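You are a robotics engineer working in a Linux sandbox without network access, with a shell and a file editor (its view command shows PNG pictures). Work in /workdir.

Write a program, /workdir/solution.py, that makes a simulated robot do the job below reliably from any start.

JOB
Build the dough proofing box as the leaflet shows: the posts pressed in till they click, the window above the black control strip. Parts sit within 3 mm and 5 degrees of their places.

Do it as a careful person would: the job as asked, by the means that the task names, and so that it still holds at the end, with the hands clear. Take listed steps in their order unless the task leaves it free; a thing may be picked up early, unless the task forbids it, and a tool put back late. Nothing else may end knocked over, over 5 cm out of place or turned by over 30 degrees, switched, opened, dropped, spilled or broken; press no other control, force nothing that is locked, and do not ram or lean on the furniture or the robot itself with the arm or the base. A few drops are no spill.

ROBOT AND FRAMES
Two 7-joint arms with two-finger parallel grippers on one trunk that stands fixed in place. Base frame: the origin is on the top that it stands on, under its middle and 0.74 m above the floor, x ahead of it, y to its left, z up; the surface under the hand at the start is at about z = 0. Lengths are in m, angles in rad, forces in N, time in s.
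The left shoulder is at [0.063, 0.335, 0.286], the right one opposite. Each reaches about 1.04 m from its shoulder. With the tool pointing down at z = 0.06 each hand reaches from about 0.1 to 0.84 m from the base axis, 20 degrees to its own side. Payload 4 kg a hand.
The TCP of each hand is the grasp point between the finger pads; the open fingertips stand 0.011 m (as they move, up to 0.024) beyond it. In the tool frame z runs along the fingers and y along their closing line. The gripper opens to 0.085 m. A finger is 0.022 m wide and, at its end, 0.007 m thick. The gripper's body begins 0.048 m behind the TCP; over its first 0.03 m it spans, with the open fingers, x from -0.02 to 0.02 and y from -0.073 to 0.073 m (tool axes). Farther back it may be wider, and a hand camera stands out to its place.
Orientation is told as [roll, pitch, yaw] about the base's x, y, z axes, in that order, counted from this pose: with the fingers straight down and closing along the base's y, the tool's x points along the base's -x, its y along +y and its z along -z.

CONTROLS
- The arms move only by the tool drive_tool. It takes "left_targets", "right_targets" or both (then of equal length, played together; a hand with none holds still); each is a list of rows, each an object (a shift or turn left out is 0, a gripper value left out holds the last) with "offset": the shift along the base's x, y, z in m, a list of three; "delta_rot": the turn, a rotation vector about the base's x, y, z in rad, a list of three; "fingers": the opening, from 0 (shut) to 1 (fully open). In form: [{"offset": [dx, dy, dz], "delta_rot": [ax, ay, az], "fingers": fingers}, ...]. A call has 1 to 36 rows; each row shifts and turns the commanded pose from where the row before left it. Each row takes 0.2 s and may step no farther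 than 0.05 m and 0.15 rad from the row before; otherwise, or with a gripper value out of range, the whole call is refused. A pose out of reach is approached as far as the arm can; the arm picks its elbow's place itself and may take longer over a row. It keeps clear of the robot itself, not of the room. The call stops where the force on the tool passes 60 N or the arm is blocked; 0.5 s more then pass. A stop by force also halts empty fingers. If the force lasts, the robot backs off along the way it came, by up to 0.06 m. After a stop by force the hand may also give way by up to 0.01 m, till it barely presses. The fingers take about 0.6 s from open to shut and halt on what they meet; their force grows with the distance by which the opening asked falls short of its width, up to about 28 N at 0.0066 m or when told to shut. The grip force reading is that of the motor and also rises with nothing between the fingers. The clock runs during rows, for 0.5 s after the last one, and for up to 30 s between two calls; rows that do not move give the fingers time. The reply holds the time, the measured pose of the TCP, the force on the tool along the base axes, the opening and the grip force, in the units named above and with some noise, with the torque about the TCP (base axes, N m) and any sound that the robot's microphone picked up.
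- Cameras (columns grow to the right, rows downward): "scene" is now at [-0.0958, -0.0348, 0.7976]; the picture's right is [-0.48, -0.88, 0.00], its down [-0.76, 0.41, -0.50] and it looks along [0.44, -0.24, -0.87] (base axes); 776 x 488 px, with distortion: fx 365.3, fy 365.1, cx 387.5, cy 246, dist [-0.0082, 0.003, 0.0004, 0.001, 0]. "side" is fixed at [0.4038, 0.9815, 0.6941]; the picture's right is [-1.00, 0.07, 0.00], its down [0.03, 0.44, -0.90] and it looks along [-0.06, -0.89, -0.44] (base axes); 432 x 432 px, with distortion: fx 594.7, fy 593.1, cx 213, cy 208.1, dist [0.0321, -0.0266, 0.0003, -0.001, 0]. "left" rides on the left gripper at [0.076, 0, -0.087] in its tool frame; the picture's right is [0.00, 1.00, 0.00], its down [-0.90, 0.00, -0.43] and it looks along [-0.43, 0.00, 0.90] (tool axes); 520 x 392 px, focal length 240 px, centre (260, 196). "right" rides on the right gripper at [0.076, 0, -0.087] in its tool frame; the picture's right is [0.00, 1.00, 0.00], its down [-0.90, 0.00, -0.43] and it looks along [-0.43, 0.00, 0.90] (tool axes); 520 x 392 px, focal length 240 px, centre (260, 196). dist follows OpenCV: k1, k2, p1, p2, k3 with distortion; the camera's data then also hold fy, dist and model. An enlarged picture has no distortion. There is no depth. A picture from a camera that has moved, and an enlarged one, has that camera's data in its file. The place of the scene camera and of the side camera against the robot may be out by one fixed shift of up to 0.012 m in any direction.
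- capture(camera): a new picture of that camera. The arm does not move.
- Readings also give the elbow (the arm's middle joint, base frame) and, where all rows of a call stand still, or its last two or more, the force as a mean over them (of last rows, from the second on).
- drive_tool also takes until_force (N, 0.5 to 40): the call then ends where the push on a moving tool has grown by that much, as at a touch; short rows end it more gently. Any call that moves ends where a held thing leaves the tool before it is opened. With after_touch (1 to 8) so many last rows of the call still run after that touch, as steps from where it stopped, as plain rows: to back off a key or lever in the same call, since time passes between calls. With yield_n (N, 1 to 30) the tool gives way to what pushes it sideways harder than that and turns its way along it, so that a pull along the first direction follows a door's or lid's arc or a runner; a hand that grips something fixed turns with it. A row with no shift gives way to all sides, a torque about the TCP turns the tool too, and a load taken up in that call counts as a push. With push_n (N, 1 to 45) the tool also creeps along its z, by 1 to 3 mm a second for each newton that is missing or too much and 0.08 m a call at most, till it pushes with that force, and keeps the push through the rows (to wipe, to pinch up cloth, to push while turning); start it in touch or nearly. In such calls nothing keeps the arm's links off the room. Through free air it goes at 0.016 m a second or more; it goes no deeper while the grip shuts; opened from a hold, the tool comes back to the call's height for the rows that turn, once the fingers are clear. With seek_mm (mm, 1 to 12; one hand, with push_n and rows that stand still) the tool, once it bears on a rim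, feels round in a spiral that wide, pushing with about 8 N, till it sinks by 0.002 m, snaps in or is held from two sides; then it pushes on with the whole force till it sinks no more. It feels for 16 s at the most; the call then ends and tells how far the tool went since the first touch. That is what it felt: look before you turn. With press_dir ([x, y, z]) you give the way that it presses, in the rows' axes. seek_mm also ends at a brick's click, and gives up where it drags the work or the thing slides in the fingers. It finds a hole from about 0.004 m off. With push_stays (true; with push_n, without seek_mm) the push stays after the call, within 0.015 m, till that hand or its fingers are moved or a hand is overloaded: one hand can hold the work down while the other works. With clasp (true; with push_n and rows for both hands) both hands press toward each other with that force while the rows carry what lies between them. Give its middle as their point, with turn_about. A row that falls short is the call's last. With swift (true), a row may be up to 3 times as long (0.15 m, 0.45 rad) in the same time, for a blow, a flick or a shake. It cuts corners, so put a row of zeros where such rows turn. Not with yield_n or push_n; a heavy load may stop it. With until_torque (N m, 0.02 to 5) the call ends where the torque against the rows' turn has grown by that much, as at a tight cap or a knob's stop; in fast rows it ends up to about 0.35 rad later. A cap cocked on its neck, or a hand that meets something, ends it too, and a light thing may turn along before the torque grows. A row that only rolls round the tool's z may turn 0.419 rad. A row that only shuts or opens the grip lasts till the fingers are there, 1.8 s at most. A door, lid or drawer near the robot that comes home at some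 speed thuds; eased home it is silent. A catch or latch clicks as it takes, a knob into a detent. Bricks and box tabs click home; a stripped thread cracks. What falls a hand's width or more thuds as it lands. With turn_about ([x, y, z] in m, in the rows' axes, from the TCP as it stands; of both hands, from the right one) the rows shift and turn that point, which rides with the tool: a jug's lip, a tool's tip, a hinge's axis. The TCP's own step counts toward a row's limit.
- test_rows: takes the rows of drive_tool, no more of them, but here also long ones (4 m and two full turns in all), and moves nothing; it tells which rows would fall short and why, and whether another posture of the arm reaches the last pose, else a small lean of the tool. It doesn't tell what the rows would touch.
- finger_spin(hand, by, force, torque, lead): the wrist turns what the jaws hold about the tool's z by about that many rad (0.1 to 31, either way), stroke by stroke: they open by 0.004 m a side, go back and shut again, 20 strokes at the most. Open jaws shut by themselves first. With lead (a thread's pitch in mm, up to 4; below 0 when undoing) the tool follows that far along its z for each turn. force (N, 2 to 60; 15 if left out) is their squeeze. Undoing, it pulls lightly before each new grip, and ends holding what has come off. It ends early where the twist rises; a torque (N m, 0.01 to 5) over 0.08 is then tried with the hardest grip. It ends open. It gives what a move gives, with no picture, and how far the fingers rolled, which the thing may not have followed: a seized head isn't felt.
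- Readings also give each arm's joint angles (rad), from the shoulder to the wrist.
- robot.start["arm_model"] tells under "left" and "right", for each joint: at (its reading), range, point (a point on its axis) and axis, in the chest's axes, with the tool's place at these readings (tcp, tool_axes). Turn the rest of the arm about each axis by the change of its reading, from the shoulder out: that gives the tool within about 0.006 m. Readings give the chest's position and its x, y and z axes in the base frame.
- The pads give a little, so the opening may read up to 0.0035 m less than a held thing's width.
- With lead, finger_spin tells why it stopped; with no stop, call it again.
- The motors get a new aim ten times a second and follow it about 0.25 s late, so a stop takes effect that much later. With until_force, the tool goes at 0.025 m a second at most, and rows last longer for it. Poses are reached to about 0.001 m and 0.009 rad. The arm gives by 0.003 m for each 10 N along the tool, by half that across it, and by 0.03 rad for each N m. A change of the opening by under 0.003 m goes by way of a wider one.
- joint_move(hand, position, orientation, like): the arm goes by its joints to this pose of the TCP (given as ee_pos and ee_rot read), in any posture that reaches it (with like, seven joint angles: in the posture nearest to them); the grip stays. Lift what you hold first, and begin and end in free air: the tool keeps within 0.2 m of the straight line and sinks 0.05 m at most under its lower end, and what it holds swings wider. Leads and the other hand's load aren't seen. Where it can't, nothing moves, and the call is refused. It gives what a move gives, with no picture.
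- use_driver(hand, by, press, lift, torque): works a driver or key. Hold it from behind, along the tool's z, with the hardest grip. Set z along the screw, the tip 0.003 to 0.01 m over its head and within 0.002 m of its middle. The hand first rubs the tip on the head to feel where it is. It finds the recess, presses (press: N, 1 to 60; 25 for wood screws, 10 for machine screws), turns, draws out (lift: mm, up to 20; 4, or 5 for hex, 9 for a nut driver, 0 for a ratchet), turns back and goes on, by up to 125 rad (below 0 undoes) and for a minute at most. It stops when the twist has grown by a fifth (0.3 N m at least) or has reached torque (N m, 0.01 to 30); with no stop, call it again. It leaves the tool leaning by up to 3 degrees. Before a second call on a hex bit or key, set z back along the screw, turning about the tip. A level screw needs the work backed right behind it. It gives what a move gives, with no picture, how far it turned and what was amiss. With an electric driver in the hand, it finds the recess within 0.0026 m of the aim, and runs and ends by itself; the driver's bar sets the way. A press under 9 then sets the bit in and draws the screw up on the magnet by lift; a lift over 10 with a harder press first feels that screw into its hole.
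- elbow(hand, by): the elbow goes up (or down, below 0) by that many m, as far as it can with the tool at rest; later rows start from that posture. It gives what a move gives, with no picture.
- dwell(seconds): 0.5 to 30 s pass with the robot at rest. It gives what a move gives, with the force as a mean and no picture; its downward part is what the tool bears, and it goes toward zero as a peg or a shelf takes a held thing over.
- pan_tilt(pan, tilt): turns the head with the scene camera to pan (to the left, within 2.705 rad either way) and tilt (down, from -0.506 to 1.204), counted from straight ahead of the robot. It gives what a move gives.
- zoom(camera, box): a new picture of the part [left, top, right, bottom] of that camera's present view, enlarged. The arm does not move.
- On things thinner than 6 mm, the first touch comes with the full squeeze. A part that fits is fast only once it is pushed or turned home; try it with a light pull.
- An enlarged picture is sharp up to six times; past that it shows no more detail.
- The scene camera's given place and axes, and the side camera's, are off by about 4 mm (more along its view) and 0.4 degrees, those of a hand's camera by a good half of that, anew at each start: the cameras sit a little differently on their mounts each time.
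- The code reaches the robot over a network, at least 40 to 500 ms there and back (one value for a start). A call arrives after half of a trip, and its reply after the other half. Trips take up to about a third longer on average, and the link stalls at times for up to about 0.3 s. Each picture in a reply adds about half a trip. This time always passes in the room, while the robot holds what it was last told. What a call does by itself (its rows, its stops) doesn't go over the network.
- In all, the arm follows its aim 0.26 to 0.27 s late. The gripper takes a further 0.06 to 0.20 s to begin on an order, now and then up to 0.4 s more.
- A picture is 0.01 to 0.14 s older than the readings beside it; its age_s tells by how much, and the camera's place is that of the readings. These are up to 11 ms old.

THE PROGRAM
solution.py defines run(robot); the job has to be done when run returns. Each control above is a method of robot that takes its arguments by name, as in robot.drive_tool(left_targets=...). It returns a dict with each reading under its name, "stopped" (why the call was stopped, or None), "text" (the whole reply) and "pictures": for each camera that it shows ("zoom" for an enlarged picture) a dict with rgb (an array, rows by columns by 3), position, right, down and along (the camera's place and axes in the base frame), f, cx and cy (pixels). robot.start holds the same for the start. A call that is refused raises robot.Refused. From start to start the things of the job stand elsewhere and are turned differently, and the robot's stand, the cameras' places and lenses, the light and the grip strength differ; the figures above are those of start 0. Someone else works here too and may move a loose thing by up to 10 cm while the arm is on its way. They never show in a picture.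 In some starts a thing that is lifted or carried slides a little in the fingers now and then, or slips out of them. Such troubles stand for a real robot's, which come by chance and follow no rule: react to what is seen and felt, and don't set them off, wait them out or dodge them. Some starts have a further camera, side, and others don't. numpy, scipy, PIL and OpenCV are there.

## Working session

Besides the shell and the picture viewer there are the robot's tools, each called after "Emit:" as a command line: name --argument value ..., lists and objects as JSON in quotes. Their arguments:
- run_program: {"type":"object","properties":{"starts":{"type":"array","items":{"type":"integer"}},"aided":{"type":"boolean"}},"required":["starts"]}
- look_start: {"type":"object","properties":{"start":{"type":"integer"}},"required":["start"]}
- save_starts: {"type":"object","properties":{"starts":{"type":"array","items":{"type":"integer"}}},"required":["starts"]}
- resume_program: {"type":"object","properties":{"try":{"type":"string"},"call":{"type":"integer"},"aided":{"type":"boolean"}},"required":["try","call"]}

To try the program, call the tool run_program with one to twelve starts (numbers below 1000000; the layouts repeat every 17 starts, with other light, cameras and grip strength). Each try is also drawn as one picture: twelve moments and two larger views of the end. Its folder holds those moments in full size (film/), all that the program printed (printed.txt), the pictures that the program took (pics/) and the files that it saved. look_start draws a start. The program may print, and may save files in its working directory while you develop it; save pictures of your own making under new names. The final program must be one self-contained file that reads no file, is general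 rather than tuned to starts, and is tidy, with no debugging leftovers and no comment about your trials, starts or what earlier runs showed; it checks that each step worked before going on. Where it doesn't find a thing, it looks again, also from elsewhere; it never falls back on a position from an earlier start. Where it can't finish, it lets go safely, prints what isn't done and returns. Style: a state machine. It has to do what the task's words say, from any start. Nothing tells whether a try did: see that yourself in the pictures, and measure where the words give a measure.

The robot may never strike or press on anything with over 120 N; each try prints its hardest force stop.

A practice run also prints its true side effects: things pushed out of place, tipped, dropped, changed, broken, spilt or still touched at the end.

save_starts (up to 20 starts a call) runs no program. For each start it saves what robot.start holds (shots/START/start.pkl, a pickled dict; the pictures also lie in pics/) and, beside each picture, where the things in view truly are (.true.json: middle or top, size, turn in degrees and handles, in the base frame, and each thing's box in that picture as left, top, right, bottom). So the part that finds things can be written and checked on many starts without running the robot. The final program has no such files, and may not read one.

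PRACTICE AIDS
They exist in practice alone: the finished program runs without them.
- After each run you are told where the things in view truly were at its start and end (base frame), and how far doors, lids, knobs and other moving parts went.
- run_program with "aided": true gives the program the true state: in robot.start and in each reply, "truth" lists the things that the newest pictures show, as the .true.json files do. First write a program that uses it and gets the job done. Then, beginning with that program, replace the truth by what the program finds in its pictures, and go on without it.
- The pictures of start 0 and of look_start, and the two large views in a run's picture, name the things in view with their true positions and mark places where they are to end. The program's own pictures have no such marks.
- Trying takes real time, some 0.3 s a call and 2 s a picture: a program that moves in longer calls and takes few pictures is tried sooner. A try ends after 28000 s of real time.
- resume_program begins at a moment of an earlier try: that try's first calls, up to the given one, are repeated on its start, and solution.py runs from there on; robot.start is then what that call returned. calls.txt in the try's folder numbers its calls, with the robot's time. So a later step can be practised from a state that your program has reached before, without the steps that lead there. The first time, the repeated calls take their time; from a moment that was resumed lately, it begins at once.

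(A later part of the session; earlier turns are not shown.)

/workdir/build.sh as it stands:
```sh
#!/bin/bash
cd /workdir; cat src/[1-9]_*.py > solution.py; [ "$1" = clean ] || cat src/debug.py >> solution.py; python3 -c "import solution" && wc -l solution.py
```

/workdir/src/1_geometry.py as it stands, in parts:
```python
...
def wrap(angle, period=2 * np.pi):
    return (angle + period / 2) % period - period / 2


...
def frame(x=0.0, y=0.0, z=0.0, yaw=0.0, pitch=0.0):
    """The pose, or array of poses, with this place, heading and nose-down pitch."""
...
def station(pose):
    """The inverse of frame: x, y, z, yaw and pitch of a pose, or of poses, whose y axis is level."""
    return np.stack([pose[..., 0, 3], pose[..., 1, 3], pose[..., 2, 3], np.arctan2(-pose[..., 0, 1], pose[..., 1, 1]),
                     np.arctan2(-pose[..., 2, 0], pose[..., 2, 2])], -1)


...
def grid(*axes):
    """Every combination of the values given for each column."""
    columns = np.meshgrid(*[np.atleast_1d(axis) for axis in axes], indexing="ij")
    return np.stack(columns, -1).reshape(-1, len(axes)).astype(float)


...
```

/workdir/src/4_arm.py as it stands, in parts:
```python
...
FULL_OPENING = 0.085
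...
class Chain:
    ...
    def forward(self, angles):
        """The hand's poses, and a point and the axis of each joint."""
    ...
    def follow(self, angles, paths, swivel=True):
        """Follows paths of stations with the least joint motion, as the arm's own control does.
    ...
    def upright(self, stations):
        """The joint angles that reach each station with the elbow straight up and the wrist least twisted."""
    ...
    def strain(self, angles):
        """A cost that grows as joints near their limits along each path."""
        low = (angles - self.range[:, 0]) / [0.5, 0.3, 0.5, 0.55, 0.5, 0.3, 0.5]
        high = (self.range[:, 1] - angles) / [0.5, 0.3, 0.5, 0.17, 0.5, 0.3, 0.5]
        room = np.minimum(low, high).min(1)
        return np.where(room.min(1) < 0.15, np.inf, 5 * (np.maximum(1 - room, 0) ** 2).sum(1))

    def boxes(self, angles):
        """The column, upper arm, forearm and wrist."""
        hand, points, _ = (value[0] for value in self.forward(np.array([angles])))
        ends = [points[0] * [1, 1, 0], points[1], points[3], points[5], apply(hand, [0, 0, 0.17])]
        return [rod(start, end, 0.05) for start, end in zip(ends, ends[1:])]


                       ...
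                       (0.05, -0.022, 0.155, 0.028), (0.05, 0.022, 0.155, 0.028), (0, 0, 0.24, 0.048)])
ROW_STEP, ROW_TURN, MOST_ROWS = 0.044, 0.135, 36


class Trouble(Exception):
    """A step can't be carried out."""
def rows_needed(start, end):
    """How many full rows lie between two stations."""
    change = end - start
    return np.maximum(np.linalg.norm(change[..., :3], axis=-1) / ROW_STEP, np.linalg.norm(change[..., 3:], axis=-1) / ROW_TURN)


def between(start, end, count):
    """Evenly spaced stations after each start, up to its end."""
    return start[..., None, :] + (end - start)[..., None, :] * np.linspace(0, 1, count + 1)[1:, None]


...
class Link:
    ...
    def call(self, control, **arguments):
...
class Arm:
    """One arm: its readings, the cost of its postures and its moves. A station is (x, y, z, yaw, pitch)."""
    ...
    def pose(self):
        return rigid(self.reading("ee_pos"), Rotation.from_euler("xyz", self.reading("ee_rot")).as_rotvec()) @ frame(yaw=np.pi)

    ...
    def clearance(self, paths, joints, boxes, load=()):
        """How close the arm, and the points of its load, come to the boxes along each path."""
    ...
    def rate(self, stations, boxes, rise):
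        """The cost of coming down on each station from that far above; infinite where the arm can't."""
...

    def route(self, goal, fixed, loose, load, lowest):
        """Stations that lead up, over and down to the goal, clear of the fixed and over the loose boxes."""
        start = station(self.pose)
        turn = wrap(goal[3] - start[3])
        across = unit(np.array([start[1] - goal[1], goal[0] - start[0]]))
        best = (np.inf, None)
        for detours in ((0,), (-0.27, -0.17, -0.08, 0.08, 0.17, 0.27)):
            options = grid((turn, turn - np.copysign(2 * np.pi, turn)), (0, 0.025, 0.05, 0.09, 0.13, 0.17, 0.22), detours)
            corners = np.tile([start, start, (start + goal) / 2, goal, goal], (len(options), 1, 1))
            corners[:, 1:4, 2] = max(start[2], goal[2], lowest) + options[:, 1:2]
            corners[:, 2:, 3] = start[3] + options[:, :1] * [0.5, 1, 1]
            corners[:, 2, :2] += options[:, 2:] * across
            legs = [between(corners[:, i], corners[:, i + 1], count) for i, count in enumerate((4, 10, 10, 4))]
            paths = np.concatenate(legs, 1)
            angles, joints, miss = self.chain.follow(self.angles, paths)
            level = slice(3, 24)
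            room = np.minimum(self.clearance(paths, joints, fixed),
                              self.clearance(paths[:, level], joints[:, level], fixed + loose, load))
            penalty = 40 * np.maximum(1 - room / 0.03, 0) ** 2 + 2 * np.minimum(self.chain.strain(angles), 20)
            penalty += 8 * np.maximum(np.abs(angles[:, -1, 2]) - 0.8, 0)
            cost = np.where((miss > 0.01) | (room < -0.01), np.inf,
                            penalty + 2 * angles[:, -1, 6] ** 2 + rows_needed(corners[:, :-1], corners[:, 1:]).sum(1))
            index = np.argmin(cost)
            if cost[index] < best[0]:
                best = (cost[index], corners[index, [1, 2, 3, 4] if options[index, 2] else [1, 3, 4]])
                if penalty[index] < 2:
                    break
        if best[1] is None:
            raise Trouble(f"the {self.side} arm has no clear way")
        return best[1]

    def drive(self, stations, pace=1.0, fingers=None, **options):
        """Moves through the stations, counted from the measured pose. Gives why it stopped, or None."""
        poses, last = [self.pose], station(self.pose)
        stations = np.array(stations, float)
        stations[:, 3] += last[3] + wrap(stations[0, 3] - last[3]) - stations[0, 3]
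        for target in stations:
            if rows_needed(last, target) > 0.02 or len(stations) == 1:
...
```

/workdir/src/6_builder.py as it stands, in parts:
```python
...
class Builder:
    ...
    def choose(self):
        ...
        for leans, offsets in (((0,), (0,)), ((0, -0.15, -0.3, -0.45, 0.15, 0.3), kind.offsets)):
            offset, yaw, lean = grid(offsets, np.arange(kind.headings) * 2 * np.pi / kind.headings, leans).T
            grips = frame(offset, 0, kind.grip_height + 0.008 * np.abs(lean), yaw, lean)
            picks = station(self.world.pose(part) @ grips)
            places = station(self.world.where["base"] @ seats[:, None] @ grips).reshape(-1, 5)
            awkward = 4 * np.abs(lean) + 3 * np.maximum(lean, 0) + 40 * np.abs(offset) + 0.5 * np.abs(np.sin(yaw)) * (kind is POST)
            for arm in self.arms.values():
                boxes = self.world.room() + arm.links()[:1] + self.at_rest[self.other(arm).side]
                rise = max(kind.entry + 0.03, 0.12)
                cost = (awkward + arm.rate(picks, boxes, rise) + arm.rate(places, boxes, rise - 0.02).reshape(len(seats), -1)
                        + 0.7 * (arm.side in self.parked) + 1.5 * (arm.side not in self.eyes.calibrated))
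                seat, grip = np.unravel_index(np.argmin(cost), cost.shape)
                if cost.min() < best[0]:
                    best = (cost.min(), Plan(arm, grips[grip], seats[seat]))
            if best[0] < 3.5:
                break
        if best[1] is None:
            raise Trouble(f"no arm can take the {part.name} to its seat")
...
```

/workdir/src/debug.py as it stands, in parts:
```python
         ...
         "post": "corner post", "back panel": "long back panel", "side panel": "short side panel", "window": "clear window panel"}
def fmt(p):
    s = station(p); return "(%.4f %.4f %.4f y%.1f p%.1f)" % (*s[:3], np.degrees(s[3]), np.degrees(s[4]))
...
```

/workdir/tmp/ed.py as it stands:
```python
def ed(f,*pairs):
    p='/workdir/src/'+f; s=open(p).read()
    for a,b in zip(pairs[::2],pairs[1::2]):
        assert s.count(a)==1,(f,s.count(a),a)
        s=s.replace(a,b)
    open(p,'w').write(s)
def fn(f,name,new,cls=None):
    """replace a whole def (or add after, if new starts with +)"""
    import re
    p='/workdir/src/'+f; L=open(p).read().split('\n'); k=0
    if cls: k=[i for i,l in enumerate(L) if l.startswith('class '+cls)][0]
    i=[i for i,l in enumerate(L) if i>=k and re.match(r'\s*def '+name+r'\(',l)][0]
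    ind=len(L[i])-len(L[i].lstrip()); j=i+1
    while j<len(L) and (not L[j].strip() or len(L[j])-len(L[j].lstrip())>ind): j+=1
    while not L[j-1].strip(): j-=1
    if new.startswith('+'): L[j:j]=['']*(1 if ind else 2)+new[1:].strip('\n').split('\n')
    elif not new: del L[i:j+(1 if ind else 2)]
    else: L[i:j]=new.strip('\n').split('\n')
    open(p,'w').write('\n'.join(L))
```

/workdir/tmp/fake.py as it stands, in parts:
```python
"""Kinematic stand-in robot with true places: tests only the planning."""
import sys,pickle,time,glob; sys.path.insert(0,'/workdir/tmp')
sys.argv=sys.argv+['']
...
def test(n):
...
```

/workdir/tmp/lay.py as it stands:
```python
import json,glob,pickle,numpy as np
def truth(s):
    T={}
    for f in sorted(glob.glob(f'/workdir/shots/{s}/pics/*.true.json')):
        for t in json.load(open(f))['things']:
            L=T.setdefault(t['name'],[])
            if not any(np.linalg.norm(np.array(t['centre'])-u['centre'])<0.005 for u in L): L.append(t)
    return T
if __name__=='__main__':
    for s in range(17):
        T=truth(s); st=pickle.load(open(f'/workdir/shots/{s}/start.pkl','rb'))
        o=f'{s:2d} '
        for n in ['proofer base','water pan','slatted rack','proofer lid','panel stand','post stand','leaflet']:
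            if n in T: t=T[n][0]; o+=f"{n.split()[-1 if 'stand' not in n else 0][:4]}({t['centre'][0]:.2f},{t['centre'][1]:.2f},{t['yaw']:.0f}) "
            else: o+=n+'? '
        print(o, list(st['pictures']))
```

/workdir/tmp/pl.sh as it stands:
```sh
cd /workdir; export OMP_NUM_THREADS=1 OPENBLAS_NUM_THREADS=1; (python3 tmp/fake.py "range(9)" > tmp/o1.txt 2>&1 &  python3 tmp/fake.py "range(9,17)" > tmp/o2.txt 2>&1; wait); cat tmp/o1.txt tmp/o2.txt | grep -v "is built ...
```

```bash
cd /workdir && cat > tmp/e1.py <<'EOF'
import sys; sys.path.insert(0,'/workdir/tmp')
from ed import *
fn('4_arm.py','eased','''
def eased(leg, pace):
    """Stations along a leg, one a row, that speed up from its start and slow down to its end."""
    marks = np.concatenate([[0], np.cumsum(rows_needed(leg[:-1], leg[1:]))]) / pace
    count = int(np.ceil(marks[-1] + 2)) if marks[-1] > 0.6 else 1
    speed = np.minimum(np.minimum(np.arange(1, count + 1), np.arange(count, 0, -1)) / 3, 1)
    return np.column_stack([np.interp(np.cumsum(speed) / speed.sum() * marks[-1], marks, column) for column in leg.T])
''')
fn('4_arm.py','route','''
    def route(self, goal, fixed, loose, load, lowest):
        """Three legs to the goal: up, round the shoulder and down, clear of the fixed and over the loose boxes."""
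        ends = np.array([station(self.pose), goal])
        radial = ends[:, :2] - self.shoulder
        polar = np.column_stack([np.linalg.norm(radial, axis=1), np.arctan2(radial[:, 1], radial[:, 0]), ends[:, 2:]])
        turn = wrap(goal[3] - ends[0, 3])
        hump = np.sin(np.linspace(0, np.pi, 21))
        best = (np.inf, None)
        for bulges in ((0,), (-0.24, -0.16, -0.08, 0.08, 0.16)):
            options = grid((turn, turn - np.copysign(2 * np.pi, turn)), lowest + np.array(LIFTS), bulges)
            tops = np.tile(polar, (len(options), 1, 1))
            tops[:, :, 2] = np.maximum(tops[:, :, 2], options[:, 1:2])
            tops[:, 1, 3] = ends[0, 3] + options[:, 0]
            sweep = np.concatenate([tops[:, :1], between(tops[:, 0], tops[:, 1], 20)], 1)
            radius, azimuth = sweep[..., 0] + options[:, 2:] * hump, sweep[..., 1]
            sweep[..., :2] = self.shoulder + radius[..., None] * np.stack([np.cos(azimuth), np.sin(azimuth)], -1)
            last = sweep[:, -1].copy()
            last[:, 2] = goal[2]
            paths = np.concatenate([between(ends[0], sweep[:, 0], 4), sweep[:, 1:], between(sweep[:, -1], last, 4)], 1)
            angles, joints, miss = self.chain.follow(self.angles, paths)
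            level = slice(3, 24)
            room = np.minimum(self.clearance(paths, joints, fixed),
                              self.clearance(paths[:, level], joints[:, level], fixed + loose, load))
            penalty = 40 * np.maximum(1 - room / 0.03, 0) ** 2 + 2 * np.minimum(self.chain.strain(angles), 20)
            penalty += 8 * np.maximum(np.abs(angles[:, -1, 2]) - 0.8, 0)
            cost = np.where((miss > 0.01) | (room < -0.01), np.inf,
                            penalty + 2 * angles[:, -1, 6] ** 2 + rows_needed(paths[:, :-1], paths[:, 1:]).sum(1))
            index = np.argmin(cost)
            if cost[index] < best[0]:
                best = (cost[index], [sweep[index, :1], sweep[index, 1:], last[index, None]])
                if penalty[index] < 2:
                    break
        if best[1] is None:
            raise Trouble(f"the {self.side} arm has no clear way")
        return best[1]
''')
fn('4_arm.py','drive','''
    def drive(self, legs, pace=1.0, fingers=None, **options):
        """Moves along legs of stations, counted from the measured pose. Gives why it stopped, or None."""
        poses, last = [self.pose], station(self.pose)
        for leg in legs:
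            leg = np.vstack([last, leg])
            leg[:, 3] = np.unwrap(leg[:, 3])
            if rows_needed(leg[:-1], leg[1:]).sum() > 0.02 or len(legs) == 1:
                poses += list(frame(*eased(leg, pace).T))
                last = leg[-1]
        rows = [{"offset": (new[:3, 3] - old[:3, 3]).tolist(),
                 "delta_rot": Rotation.from_matrix(new[:3, :3] @ old[:3, :3].T).as_rotvec().tolist()}
                for old, new in zip(poses, poses[1:] + poses[-1:])]
        if fingers is not None:
            rows[0]["fingers"] = min(fingers / FULL_OPENING, 1.0)
        for first in range(0, len(rows), MOST_ROWS):
            reply = self.link.call("drive_tool", **{f"{self.side}_targets": rows[first:first + MOST_ROWS]}, **options)
            if reply["stopped"]:
                return reply["stopped"]
        return None
''')
ed('4_arm.py','ROW_STEP, ROW_TURN, MOST_ROWS = 0.044, 0.135, 36','ROW_STEP, ROW_TURN, MOST_ROWS = 0.044, 0.135, 36\nLIFTS = (0, 0.025, 0.05, 0.09, 0.13, 0.17, 0.22)')
EOF
python3 tmp/e1.py && bash tmp/pl.sh
```

```text
   !! miss 0.000 room 0.006 carry post 4 [ 1.423  0.892  0.187  0.74  -0.264  1.611 -0.912]
0  pa:r2.9(0,0.30) ra:r2.0(-20,0.15) po:r0.0 po:r0.1 po:r0.5 po:l6.8(0,0.15) ba:l1.6(0,-0.15) si:l0.7 si:r0.8 wi:r0.1 li:r1.9 sim 368 cpu 10 jm 12
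1  pa:r1.5 ra:r0.3 po:r0.1 po:r1.7 po:l0.8 po:l0.2 ba:l0.2 si:r0.7 si:r0.0 wi:r0.3 li:l2.1 sim 359 cpu 6 jm 9
2  pa:r1.9(0,0.15) ra:r0.1 po:l0.9 po:l0.2 po:l1.3 po:l4.2(0,0.30) ba:l0.3 si:l0.3 si:l2.6(0,0.30) wi:l2.5 li:l0.1 sim 373 cpu 8 jm 13
3  pa:r0.9 ra:r0.4 po:l0.9 po:l0.2 po:l0.3 po:l0.2 ba:l0.2 si:l0.1 si:l0.2 wi:r0.8 li:l0.7 sim 383 cpu 7 jm 15
4  pa:r4.4(-20,0.30) ra:r3.0(0,0.30) po:r0.1 po:r0.1 po:r1.7 po:r2.7(0,0.30) ba:r0.2 si:r0.1 si:r2.1 wi:l1.5(0,-0.15) li:r0.7 sim 372 cpu 6 jm 17
5  pa:r1.2 ra:r1.2 po:l0.9 po:l0.2 po:l0.2 po:l0.2 ba:l0.4 si:l0.2 si:l0.2 wi:l1.6 li:r1.1 sim 367 cpu 8 jm 13
6  pa:r3.3(20,0.00) ra:r0.3 po:r0.1 po:l0.9 po:l0.5 po:l0.4 ba:l1.0 si:l2.1(15,0.15) si:r4.1(0,-0.15) wi:r0.7 li:l0.8 sim 379 cpu 7 jm 15
7  pa:r2.9(0,0.30) ra:r0.2 po:l1.7 po:l0.3 po:l1.2 po:l2.8 ba:l0.2 si:l0.4 si:l3.4 wi:r2.0(0,-0.15) li:l0.7 sim 414 cpu 6 jm 19
8  pa:r4.2 ra:r0.2 po:r0.1 po:r0.1 po:l1.3 po:l1.0 ba:l0.3 si:r0.7 si:r3.6 wi:r0.2 li:r2.2(0,0.30) sim 349 cpu 6 jm 9
9  pa:r0.9 ra:r0.2 po:r0.1 po:r0.1 po:r0.1 po:r0.4 ba:r0.2 si:r0.0 si:r0.1 wi:r0.2 li:r1.1 sim 340 cpu 4 jm 10
10  pa:r0.8 ra:r0.1 po:r0.2 po:r0.2 po:r0.3 po:l0.8 ba:r0.7 si:r0.2 si:r3.3 wi:r0.1 li:r0.0 sim 369 cpu 7 jm 13
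11  pa:r1.9(0,0.15) ra:r1.2(0,0.15) po:r0.1 po:r0.1 po:l1.7 po:l0.8(0,-0.15) ba:r0.7 si:r0.2 si:l2.9 wi:l0.4 li:r1.9(0,0.15) sim 378 cpu 7 jm 13
12  pa:r4.4(0,0.30) ra:r4.4(20,0.15) po:r0.2 po:r0.2 po:r1.6(0,0.15) po:r2.2(0,0.30) ba:r0.1 si:r0.6 si:r4.6(-15,0.30) wi:r2.1(0,0.30) li:r0.1 sim 374 cpu 11 jm 13
   !! miss 0.000 room 0.006 approach pan [-0.929  0.176  0.16   2.299 -0.048  0.819 -0.01 ]
   !! miss 0.000 room 0.006 approach pan [-0.978  0.447  0.117  2.415 -0.137  0.436  0.081]
   !! miss 0.000 room 0.006 approach pan [-0.978  0.447  0.117  2.415 -0.137  0.436  0.081]
   !! miss 0.000 room 0.006 grip pan [-1.008  0.553  0.08   2.436 -0.167  0.309  0.108]
   !! miss 0.000 room 0.006 grip pan [-1.008  0.553  0.08   2.436 -0.167  0.309  0.108]
   !! miss 0.000 room 0.006 grip pan [-0.972  0.43   0.125  2.411 -0.134  0.457  0.079]
   !! miss 0.000 room 0.006 carry pan [ 0.432  0.598 -0.296  1.705  0.075  0.97  -0.803]
13  pa:r7.7(20,0.15) ra:r0.3 po:r0.1 po:r0.2 po:l1.0 po:l0.3 ba:l0.2 si:l0.6 si:r0.8 wi:r0.1 TROUBLE the left arm has no clear way in approach lid sim 332 cpu 6 jm 9
14  pa:r0.8 ra:r0.1 po:l0.9 po:l0.1 po:l1.4 po:l2.5 ba:l0.2 si:l0.7 si:r3.0(0,-0.45) wi:r2.4(0,-0.45) li:l0.8 sim 405 cpu 6 jm 22
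15  pa:r1.1 ra:r0.2 po:r0.0 po:r0.0 po:l0.9 po:l0.3 ba:l0.1 si:l0.2 si:l0.2 wi:l0.0 li:l1.5(0,-0.30) sim 336 cpu 6 jm 6
16  pa:r1.6 ra:r0.8 po:r0.1 po:r0.1 po:r0.1 po:l1.3 ba:l0.0 si:l0.2 si:r0.7 wi:r0.7 li:r2.4 sim 362 cpu 5 jm 12
```

```bash
cd /workdir && cat > tmp/d13.py <<'EOF'
import sys; sys.argv=['x','[]']
exec(open('/workdir/tmp/fake.py').read())
old=Arm.route
def route(self,goal,fixed,loose,load,lowest):
    try: return old(self,goal,fixed,loose,load,lowest)
    except Trouble:
        print('start',station(self.pose),self.angles,'goal',goal,'lowest',lowest)
        q=self.chain.upright(goal[None]); print('upright',q)
        h,j,_=self.chain.forward(q)
        for b in fixed+loose: print(b.pose[:3,3],b.half,self.clearance(goal[None,None],j[None],[b]))
        raise
Arm.route=route
test(13)
EOF
OMP_NUM_THREADS=1 python3 tmp/d13.py 2>&1 | tail -40
```

```text
   !! miss 0.000 room 0.006 approach pan [-0.929  0.176  0.16   2.299 -0.048  0.819 -0.01 ]
   !! miss 0.000 room 0.006 approach pan [-0.978  0.447  0.117  2.415 -0.137  0.436  0.081]
   !! miss 0.000 room 0.006 approach pan [-0.978  0.447  0.117  2.415 -0.137  0.436  0.081]
   !! miss 0.000 room 0.006 grip pan [-1.008  0.553  0.08   2.436 -0.167  0.309  0.108]
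   !! miss 0.000 room 0.006 grip pan [-1.008  0.553  0.08   2.436 -0.167  0.309  0.108]
   !! miss 0.000 room 0.006 grip pan [-0.972  0.43   0.125  2.411 -0.134  0.457  0.079]
   !! miss 0.000 room 0.006 carry pan [ 0.432  0.598 -0.296  1.705  0.075  0.97  -0.803]
start [ 0.151  0.658  0.36   1.3   -0.   ] [-1.304  0.066  0.     1.621 -0.     1.455  0.004] goal [ 0.287 -0.32   0.24   0.279 -0.   ] lowest 0.2
upright [[ 1.233  1.174  0.     0.072  0.     1.895 -1.512]]
[1.24 0.35 0.  ] [0.5 3.  3. ] [0.341]
[ 0.74 -1.15  0.  ] [3.  0.5 3. ] [0.257]
[0.02 0.   0.05] [0.07  0.045 0.06 ] [0.294]
[-0.06  0.    0.45] [0.05  0.035 0.4  ] [0.141]
[ 0.695 -0.053  0.095] [0.21 0.15 0.08] [0.294]
[0.057 0.331 0.143] [0.05  0.05  0.193] [0.287]
[ 0.059 -0.332  0.143] [0.05  0.05  0.193] [0.135]
[ 0.039 -0.323  0.495] [0.05 0.05 0.26] [0.125]
[ 0.156 -0.392  0.687] [0.05  0.05  0.207] [0.058]
[ 0.29  -0.471  0.6  ] [0.05 0.05 0.12] [0.048]
[ 0.305 -0.446  0.39 ] [0.021 0.012 0.022] [0.058]
[ 0.313 -0.434  0.415] [0.021 0.022 0.028] [0.039]
[ 0.29  -0.471  0.46 ] [0.033 0.045 0.042] [0.047]
[ 0.35  -0.508  0.48 ] [0.04  0.045 0.05 ] [0.087]
[ 0.41  -0.054  0.019] [0.112 0.087 0.019] [0.233]
[ 0.41  -0.054  0.042] [0.048 0.028 0.008] [0.274]
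[ 0.41  -0.054  0.049] [0.076 0.053 0.015] [0.241]
[ 0.5   -0.13   0.082] [0.01  0.01  0.068] [0.245]
[0.32  0.022 0.082] [0.01  0.01  0.068] [0.265]
[0.51  0.009 0.082] [0.01  0.01  0.068] [0.346]
[ 0.31  -0.117  0.082] [0.01  0.01  0.068] [0.166]
[ 0.405 -0.124  0.091] [0.089 0.002 0.057] [0.175]
[ 0.315 -0.047  0.091] [0.065 0.002 0.057] [0.18]
[ 0.505 -0.061  0.091] [0.065 0.002 0.057] [0.258]
[0.415 0.016 0.091] [0.089 0.002 0.057] [0.272]
[ 0.287 -0.32   0.019] [0.112 0.086 0.019] [0.181]
[0.254 0.217 0.015] [0.07  0.082 0.015] [0.398]
[0.43  0.242 0.013] [0.105 0.03  0.013] [0.438]
[0.    2.392 0.   ] [2.   2.   0.18] [0.444]
13  pa:r7.7(20,0.15) ra:r0.3 po:r0.1 po:r0.2 po:l1.0 po:l0.3 ba:l0.2 si:l0.6 si:r0.8 wi:r0.1 TROUBLE the left arm has no clear way in approach lid sim 332 cpu 6 jm 9
```

```bash
cd /workdir && cat > tmp/e2.py <<'EOF'
import sys; sys.path.insert(0,'/workdir/tmp')
from ed import *
ed('6_builder.py','rise = max(kind.entry + 0.03, 0.12)','rise = max(kind.entry + 0.03, kind.look_height) + 0.01',
 'arm.rate(places, boxes, rise - 0.02)','arm.rate(places, boxes, min(rise, 0.16) - 0.02)')
ed('debug.py','def fmt(p):','''_log = []
def print(*a):
    with open("log.txt", "a") as f: builtins.print(*a, file=f)
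    if str(a[0]).startswith(("Trouble", "Not done", "The proof")): builtins.print(*a)
_run = run
def run(robot):
    try: _run(robot)
    except Exception:
        print(traceback.format_exc()); builtins.print(traceback.format_exc()[-300:])
def fmt(p):''')
EOF
python3 tmp/e2.py && ./build.sh && OMP_NUM_THREADS=1 python3 tmp/fake.py "[13]" | tail -1
```

```text
1441 solution.py
13  pa:r7.7(20,0.15) ra:r0.3 po:r0.1 po:r0.4 po:l1.0 po:l0.3 ba:l0.2 si:l0.6 si:r0.8 wi:r0.1 li:r1.6(0,0.15) sim 354 cpu 6 jm 9
```

Emit:
run_program --starts '[3,5,9,15]' --aided true

```text
start 3: the program ran to its end; ended at 96 s after 41 calls; force stops 0; side effects: none; picture: runs/009_start3/film.png
truly, at the start (base frame, m): proofer base middle [0.313, 0.024, 0.02], turned 8.0 degrees; water pan middle [0.317, -0.481, 0.008], turned 78.0 degrees; slatted rack middle [0.568, -0.347, 0.015], turned 171.0 degrees; proofer lid middle [0.29, -0.262, 0.019], turned 33.0 degrees; clear window panel middle [0.277, 0.265, 0.065], turned -73.0 degrees; short side panel middle [0.317, 0.277, 0.065], turned -73.0 degrees; short side panel middle [0.358, 0.289, 0.065], turned -73.0 degrees; long back panel middle [0.398, 0.301, 0.065], turned -73.0 degrees; corner post middle [0.491, 0.387, 0.076], turned -92.0 degrees; corner post middle [0.489, 0.332, 0.076], turned -92.0 degrees; corner post middle [0.488, 0.277, 0.076], turned -92.0 degrees; corner post middle [0.486, 0.222, 0.076], turned -92.0 degrees; leaflet middle [0.628, -0.034, 0.133], turned -92.0 degrees; post stand middle [0.488, 0.305, 0.013], turned -92.0 degrees; spindle middle [0.479, 0.545, 0.085], turned -90.0 degrees; crank knob middle [0.469, 0.45, 0.021], turned 90.0 degrees
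truly, at the end (base frame, m): proofer base middle [0.313, 0.024, 0.02], turned 8.0 degrees; water pan middle [0.317, -0.481, 0.008], turned 78.0 degrees; slatted rack middle [0.568, -0.347, 0.015], turned 171.0 degrees; proofer lid middle [0.29, -0.262, 0.019], turned 33.0 degrees; clear window panel middle [0.277, 0.265, 0.065], turned -73.0 degrees; short side panel middle [0.317, 0.277, 0.065], turned -73.0 degrees; short side panel middle [0.358, 0.289, 0.065], turned -73.0 degrees; long back panel middle [0.398, 0.301, 0.065], turned -73.0 degrees; corner post middle [0.491, 0.387, 0.076], turned -92.0 degrees; corner post middle [0.489, 0.332, 0.076], turned -92.0 degrees; corner post middle [0.488, 0.277, 0.076], turned -92.0 degrees; corner post middle [0.486, 0.222, 0.076], turned -92.0 degrees; panel stand middle [0.337, 0.283, 0.015], turned -73.0 degrees; leaflet middle [0.628, -0.034, 0.133], turned -92.0 degrees; cone burr middle [0.269, 0.63, 0.012], turned -90.0 degrees; grind spacer middle [0.269, 0.705, 0.005], turned -90.0 degrees
Trouble: the pan won't go in
Not done: pan, rack, post 1, post 2, post 3, post 4, back panel, side panel 1, side panel 2, window, lid

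start 5: the program ran to its end; ended at 153 s after 80 calls; force stops 0; side effects: proof rack is still touched; picture: runs/009_start5/film.png
truly, at the start (base frame, m): proofer base middle [0.358, -0.016, 0.02], turned -118.0 degrees; water pan middle [0.37, -0.513, 0.008], turned -78.0 degrees; slatted rack middle [0.617, -0.327, 0.015], turned -155.0 degrees; proofer lid middle [0.335, -0.316, 0.019], turned 16.0 degrees; clear window panel middle [0.287, 0.286, 0.065], turned -90.0 degrees; short side panel middle [0.329, 0.285, 0.065], turned -90.0 degrees; short side panel middle [0.371, 0.285, 0.065], turned -90.0 degrees; long back panel middle [0.413, 0.285, 0.065], turned -90.0 degrees; corner post middle [0.491, 0.389, 0.076], turned -94.0 degrees; corner post middle [0.487, 0.335, 0.076], turned -94.0 degrees; corner post middle [0.483, 0.28, 0.076], turned -94.0 degrees; corner post middle [0.479, 0.225, 0.076], turned -94.0 degrees; spindle middle [0.479, 0.545, 0.085], turned -90.0 degrees; leaflet middle [0.642, -0.012, 0.133], turned -90.0 degrees; post stand middle [0.485, 0.307, 0.013], turned -94.0 degrees; crank knob middle [0.469, 0.45, 0.021], turned 90.0 degrees
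truly, at the end (base frame, m): proofer base middle [0.358, -0.016, 0.02], turned -118.0 degrees; water pan middle [0.357, -0.016, 0.042], turned -117.0 degrees; slatted rack middle [0.348, -0.033, 0.118], turned 62.0 degrees; proofer lid middle [0.335, -0.316, 0.019], turned 16.0 degrees; clear window panel middle [0.287, 0.286, 0.065], turned -90.0 degrees; short side panel middle [0.329, 0.285, 0.065], turned -90.0 degrees; short side panel middle [0.371, 0.285, 0.065], turned -90.0 degrees; long back panel middle [0.413, 0.285, 0.065], turned -90.0 degrees; corner post middle [0.491, 0.389, 0.076], turned -94.0 degrees; corner post middle [0.487, 0.335, 0.076], turned -94.0 degrees; corner post middle [0.483, 0.28, 0.076], turned -94.0 degrees; corner post middle [0.479, 0.225, 0.076], turned -94.0 degrees; leaflet middle [0.642, -0.012, 0.133], turned -90.0 degrees; panel stand middle [0.35, 0.285, 0.015], turned -90.0 degrees; cone burr middle [0.269, 0.63, 0.012], turned -90.0 degrees; grind spacer middle [0.269, 0.705, 0.005], turned -90.0 degrees
Trouble: lost the base
Not done: rack, post 1, post 2, post 3, post 4, back panel, side panel 1, side panel 2, window, lid

start 9: the program ran to its end; ended at 56 s after 30 calls; force stops 0; side effects: none; picture: runs/009_start9/film.png
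truly, at the start (base frame, m): proofer base middle [0.382, -0.241, 0.02], turned -88.0 degrees; water pan middle [0.411, -0.71, 0.008], turned -6.0 degrees; slatted rack middle [0.491, -0.558, 0.015], turned 2.0 degrees; proofer lid middle [0.218, -0.542, 0.019], turned 1.0 degrees; clear window panel middle [0.245, 0.082, 0.065], turned -89.0 degrees; short side panel middle [0.287, 0.082, 0.065], turned -89.0 degrees; short side panel middle [0.329, 0.083, 0.065], turned -89.0 degrees; long back panel middle [0.371, 0.083, 0.065], turned -89.0 degrees; corner post middle [0.475, 0.186, 0.076], turned -93.0 degrees; corner post middle [0.472, 0.131, 0.076], turned -93.0 degrees; corner post middle [0.468, 0.076, 0.076], turned -93.0 degrees; corner post middle [0.465, 0.021, 0.076], turned -93.0 degrees; leaflet middle [0.631, -0.203, 0.133], turned -90.0 degrees; post stand middle [0.47, 0.103, 0.013], turned -93.0 degrees; panel stand middle [0.308, 0.082, 0.015], turned -89.0 degrees; crank knob middle [0.469, 0.25, 0.021], turned 90.0 degrees
truly, at the end (base frame, m): proofer base middle [0.382, -0.241, 0.02], turned -88.0 degrees; water pan middle [0.411, -0.71, 0.008], turned -6.0 degrees; slatted rack middle [0.491, -0.558, 0.015], turned 2.0 degrees; proofer lid middle [0.218, -0.542, 0.019], turned 1.0 degrees; clear window panel middle [0.245, 0.082, 0.065], turned -89.0 degrees; short side panel middle [0.287, 0.082, 0.065], turned -89.0 degrees; short side panel middle [0.329, 0.083, 0.065], turned -89.0 degrees; long back panel middle [0.371, 0.083, 0.065], turned -89.0 degrees; corner post middle [0.475, 0.186, 0.076], turned -93.0 degrees; corner post middle [0.472, 0.131, 0.076], turned -93.0 degrees; corner post middle [0.468, 0.076, 0.076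], turned -93.0 degrees; corner post middle [0.465, 0.021, 0.076], turned -93.0 degrees; leaflet middle [0.631, -0.203, 0.133], turned -90.0 degrees; panel stand middle [0.308, 0.082, 0.015], turned -89.0 degrees; post stand middle [0.47, 0.103, 0.013], turned -93.0 degrees; mill foot middle [0.349, 0.68, 0.075], turned -90.0 degrees
Trouble: the pan won't go in
Not done: pan, rack, post 1, post 2, post 3, post 4, back panel, side panel 1, side panel 2, window, lid

start 15: the program ran to its end; ended at 58 s after 27 calls; force stops 0; side effects: none; picture: runs/009_start15/film.png
truly, at the start (base frame, m): proofer base middle [0.347, -0.111, 0.02], turned -72.0 degrees; water pan middle [0.322, -0.561, 0.008], turned 47.0 degrees; slatted rack middle [0.583, -0.502, 0.015], turned 5.0 degrees; proofer lid middle [0.26, -0.392, 0.019], turned -4.0 degrees; clear window panel middle [0.269, 0.129, 0.065], turned -59.0 degrees; short side panel middle [0.304, 0.151, 0.065], turned -59.0 degrees; short side panel middle [0.34, 0.173, 0.065], turned -59.0 degrees; long back panel middle [0.376, 0.194, 0.065], turned -59.0 degrees; corner post middle [0.496, 0.251, 0.076], turned -97.0 degrees; corner post middle [0.49, 0.196, 0.076], turned -97.0 degrees; corner post middle [0.483, 0.142, 0.076], turned -97.0 degrees; corner post middle [0.477, 0.087, 0.076], turned -97.0 degrees; post stand middle [0.486, 0.169, 0.013], turned -97.0 degrees; panel stand middle [0.322, 0.162, 0.015], turned -59.0 degrees; crank knob middle [0.469, 0.35, 0.021], turned 90.0 degrees; spindle cap middle [0.369, 0.37, 0.009], turned 90.0 degrees
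truly, at the end (base frame, m): proofer base middle [0.347, -0.111, 0.02], turned -72.0 degrees; water pan middle [0.322, -0.561, 0.008], turned 47.0 degrees; slatted rack middle [0.583, -0.502, 0.015], turned 5.0 degrees; proofer lid middle [0.26, -0.392, 0.019], turned -4.0 degrees; clear window panel middle [0.269, 0.129, 0.065], turned -59.0 degrees; short side panel middle [0.304, 0.151, 0.065], turned -59.0 degrees; short side panel middle [0.34, 0.173, 0.065], turned -59.0 degrees; long back panel middle [0.376, 0.194, 0.065], turned -59.0 degrees; corner post middle [0.496, 0.251, 0.076], turned -97.0 degrees; corner post middle [0.49, 0.196, 0.076], turned -97.0 degrees; corner post middle [0.483, 0.142, 0.076], turned -97.0 degrees; corner post middle [0.477, 0.087, 0.076], turned -97.0 degrees; panel stand middle [0.322, 0.162, 0.015], turned -59.0 degrees; leaflet middle [0.638, -0.18, 0.133], turned -87.0 degrees; post stand middle [0.486, 0.169, 0.013], turned -97.0 degrees; grind spacer middle [0.269, 0.605, 0.005], turned -90.0 degrees
Trouble: the pan won't go in
Not done: pan, rack, post 1, post 2, post 3, post 4, back panel, side panel 1, side panel 2, window, lid
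```

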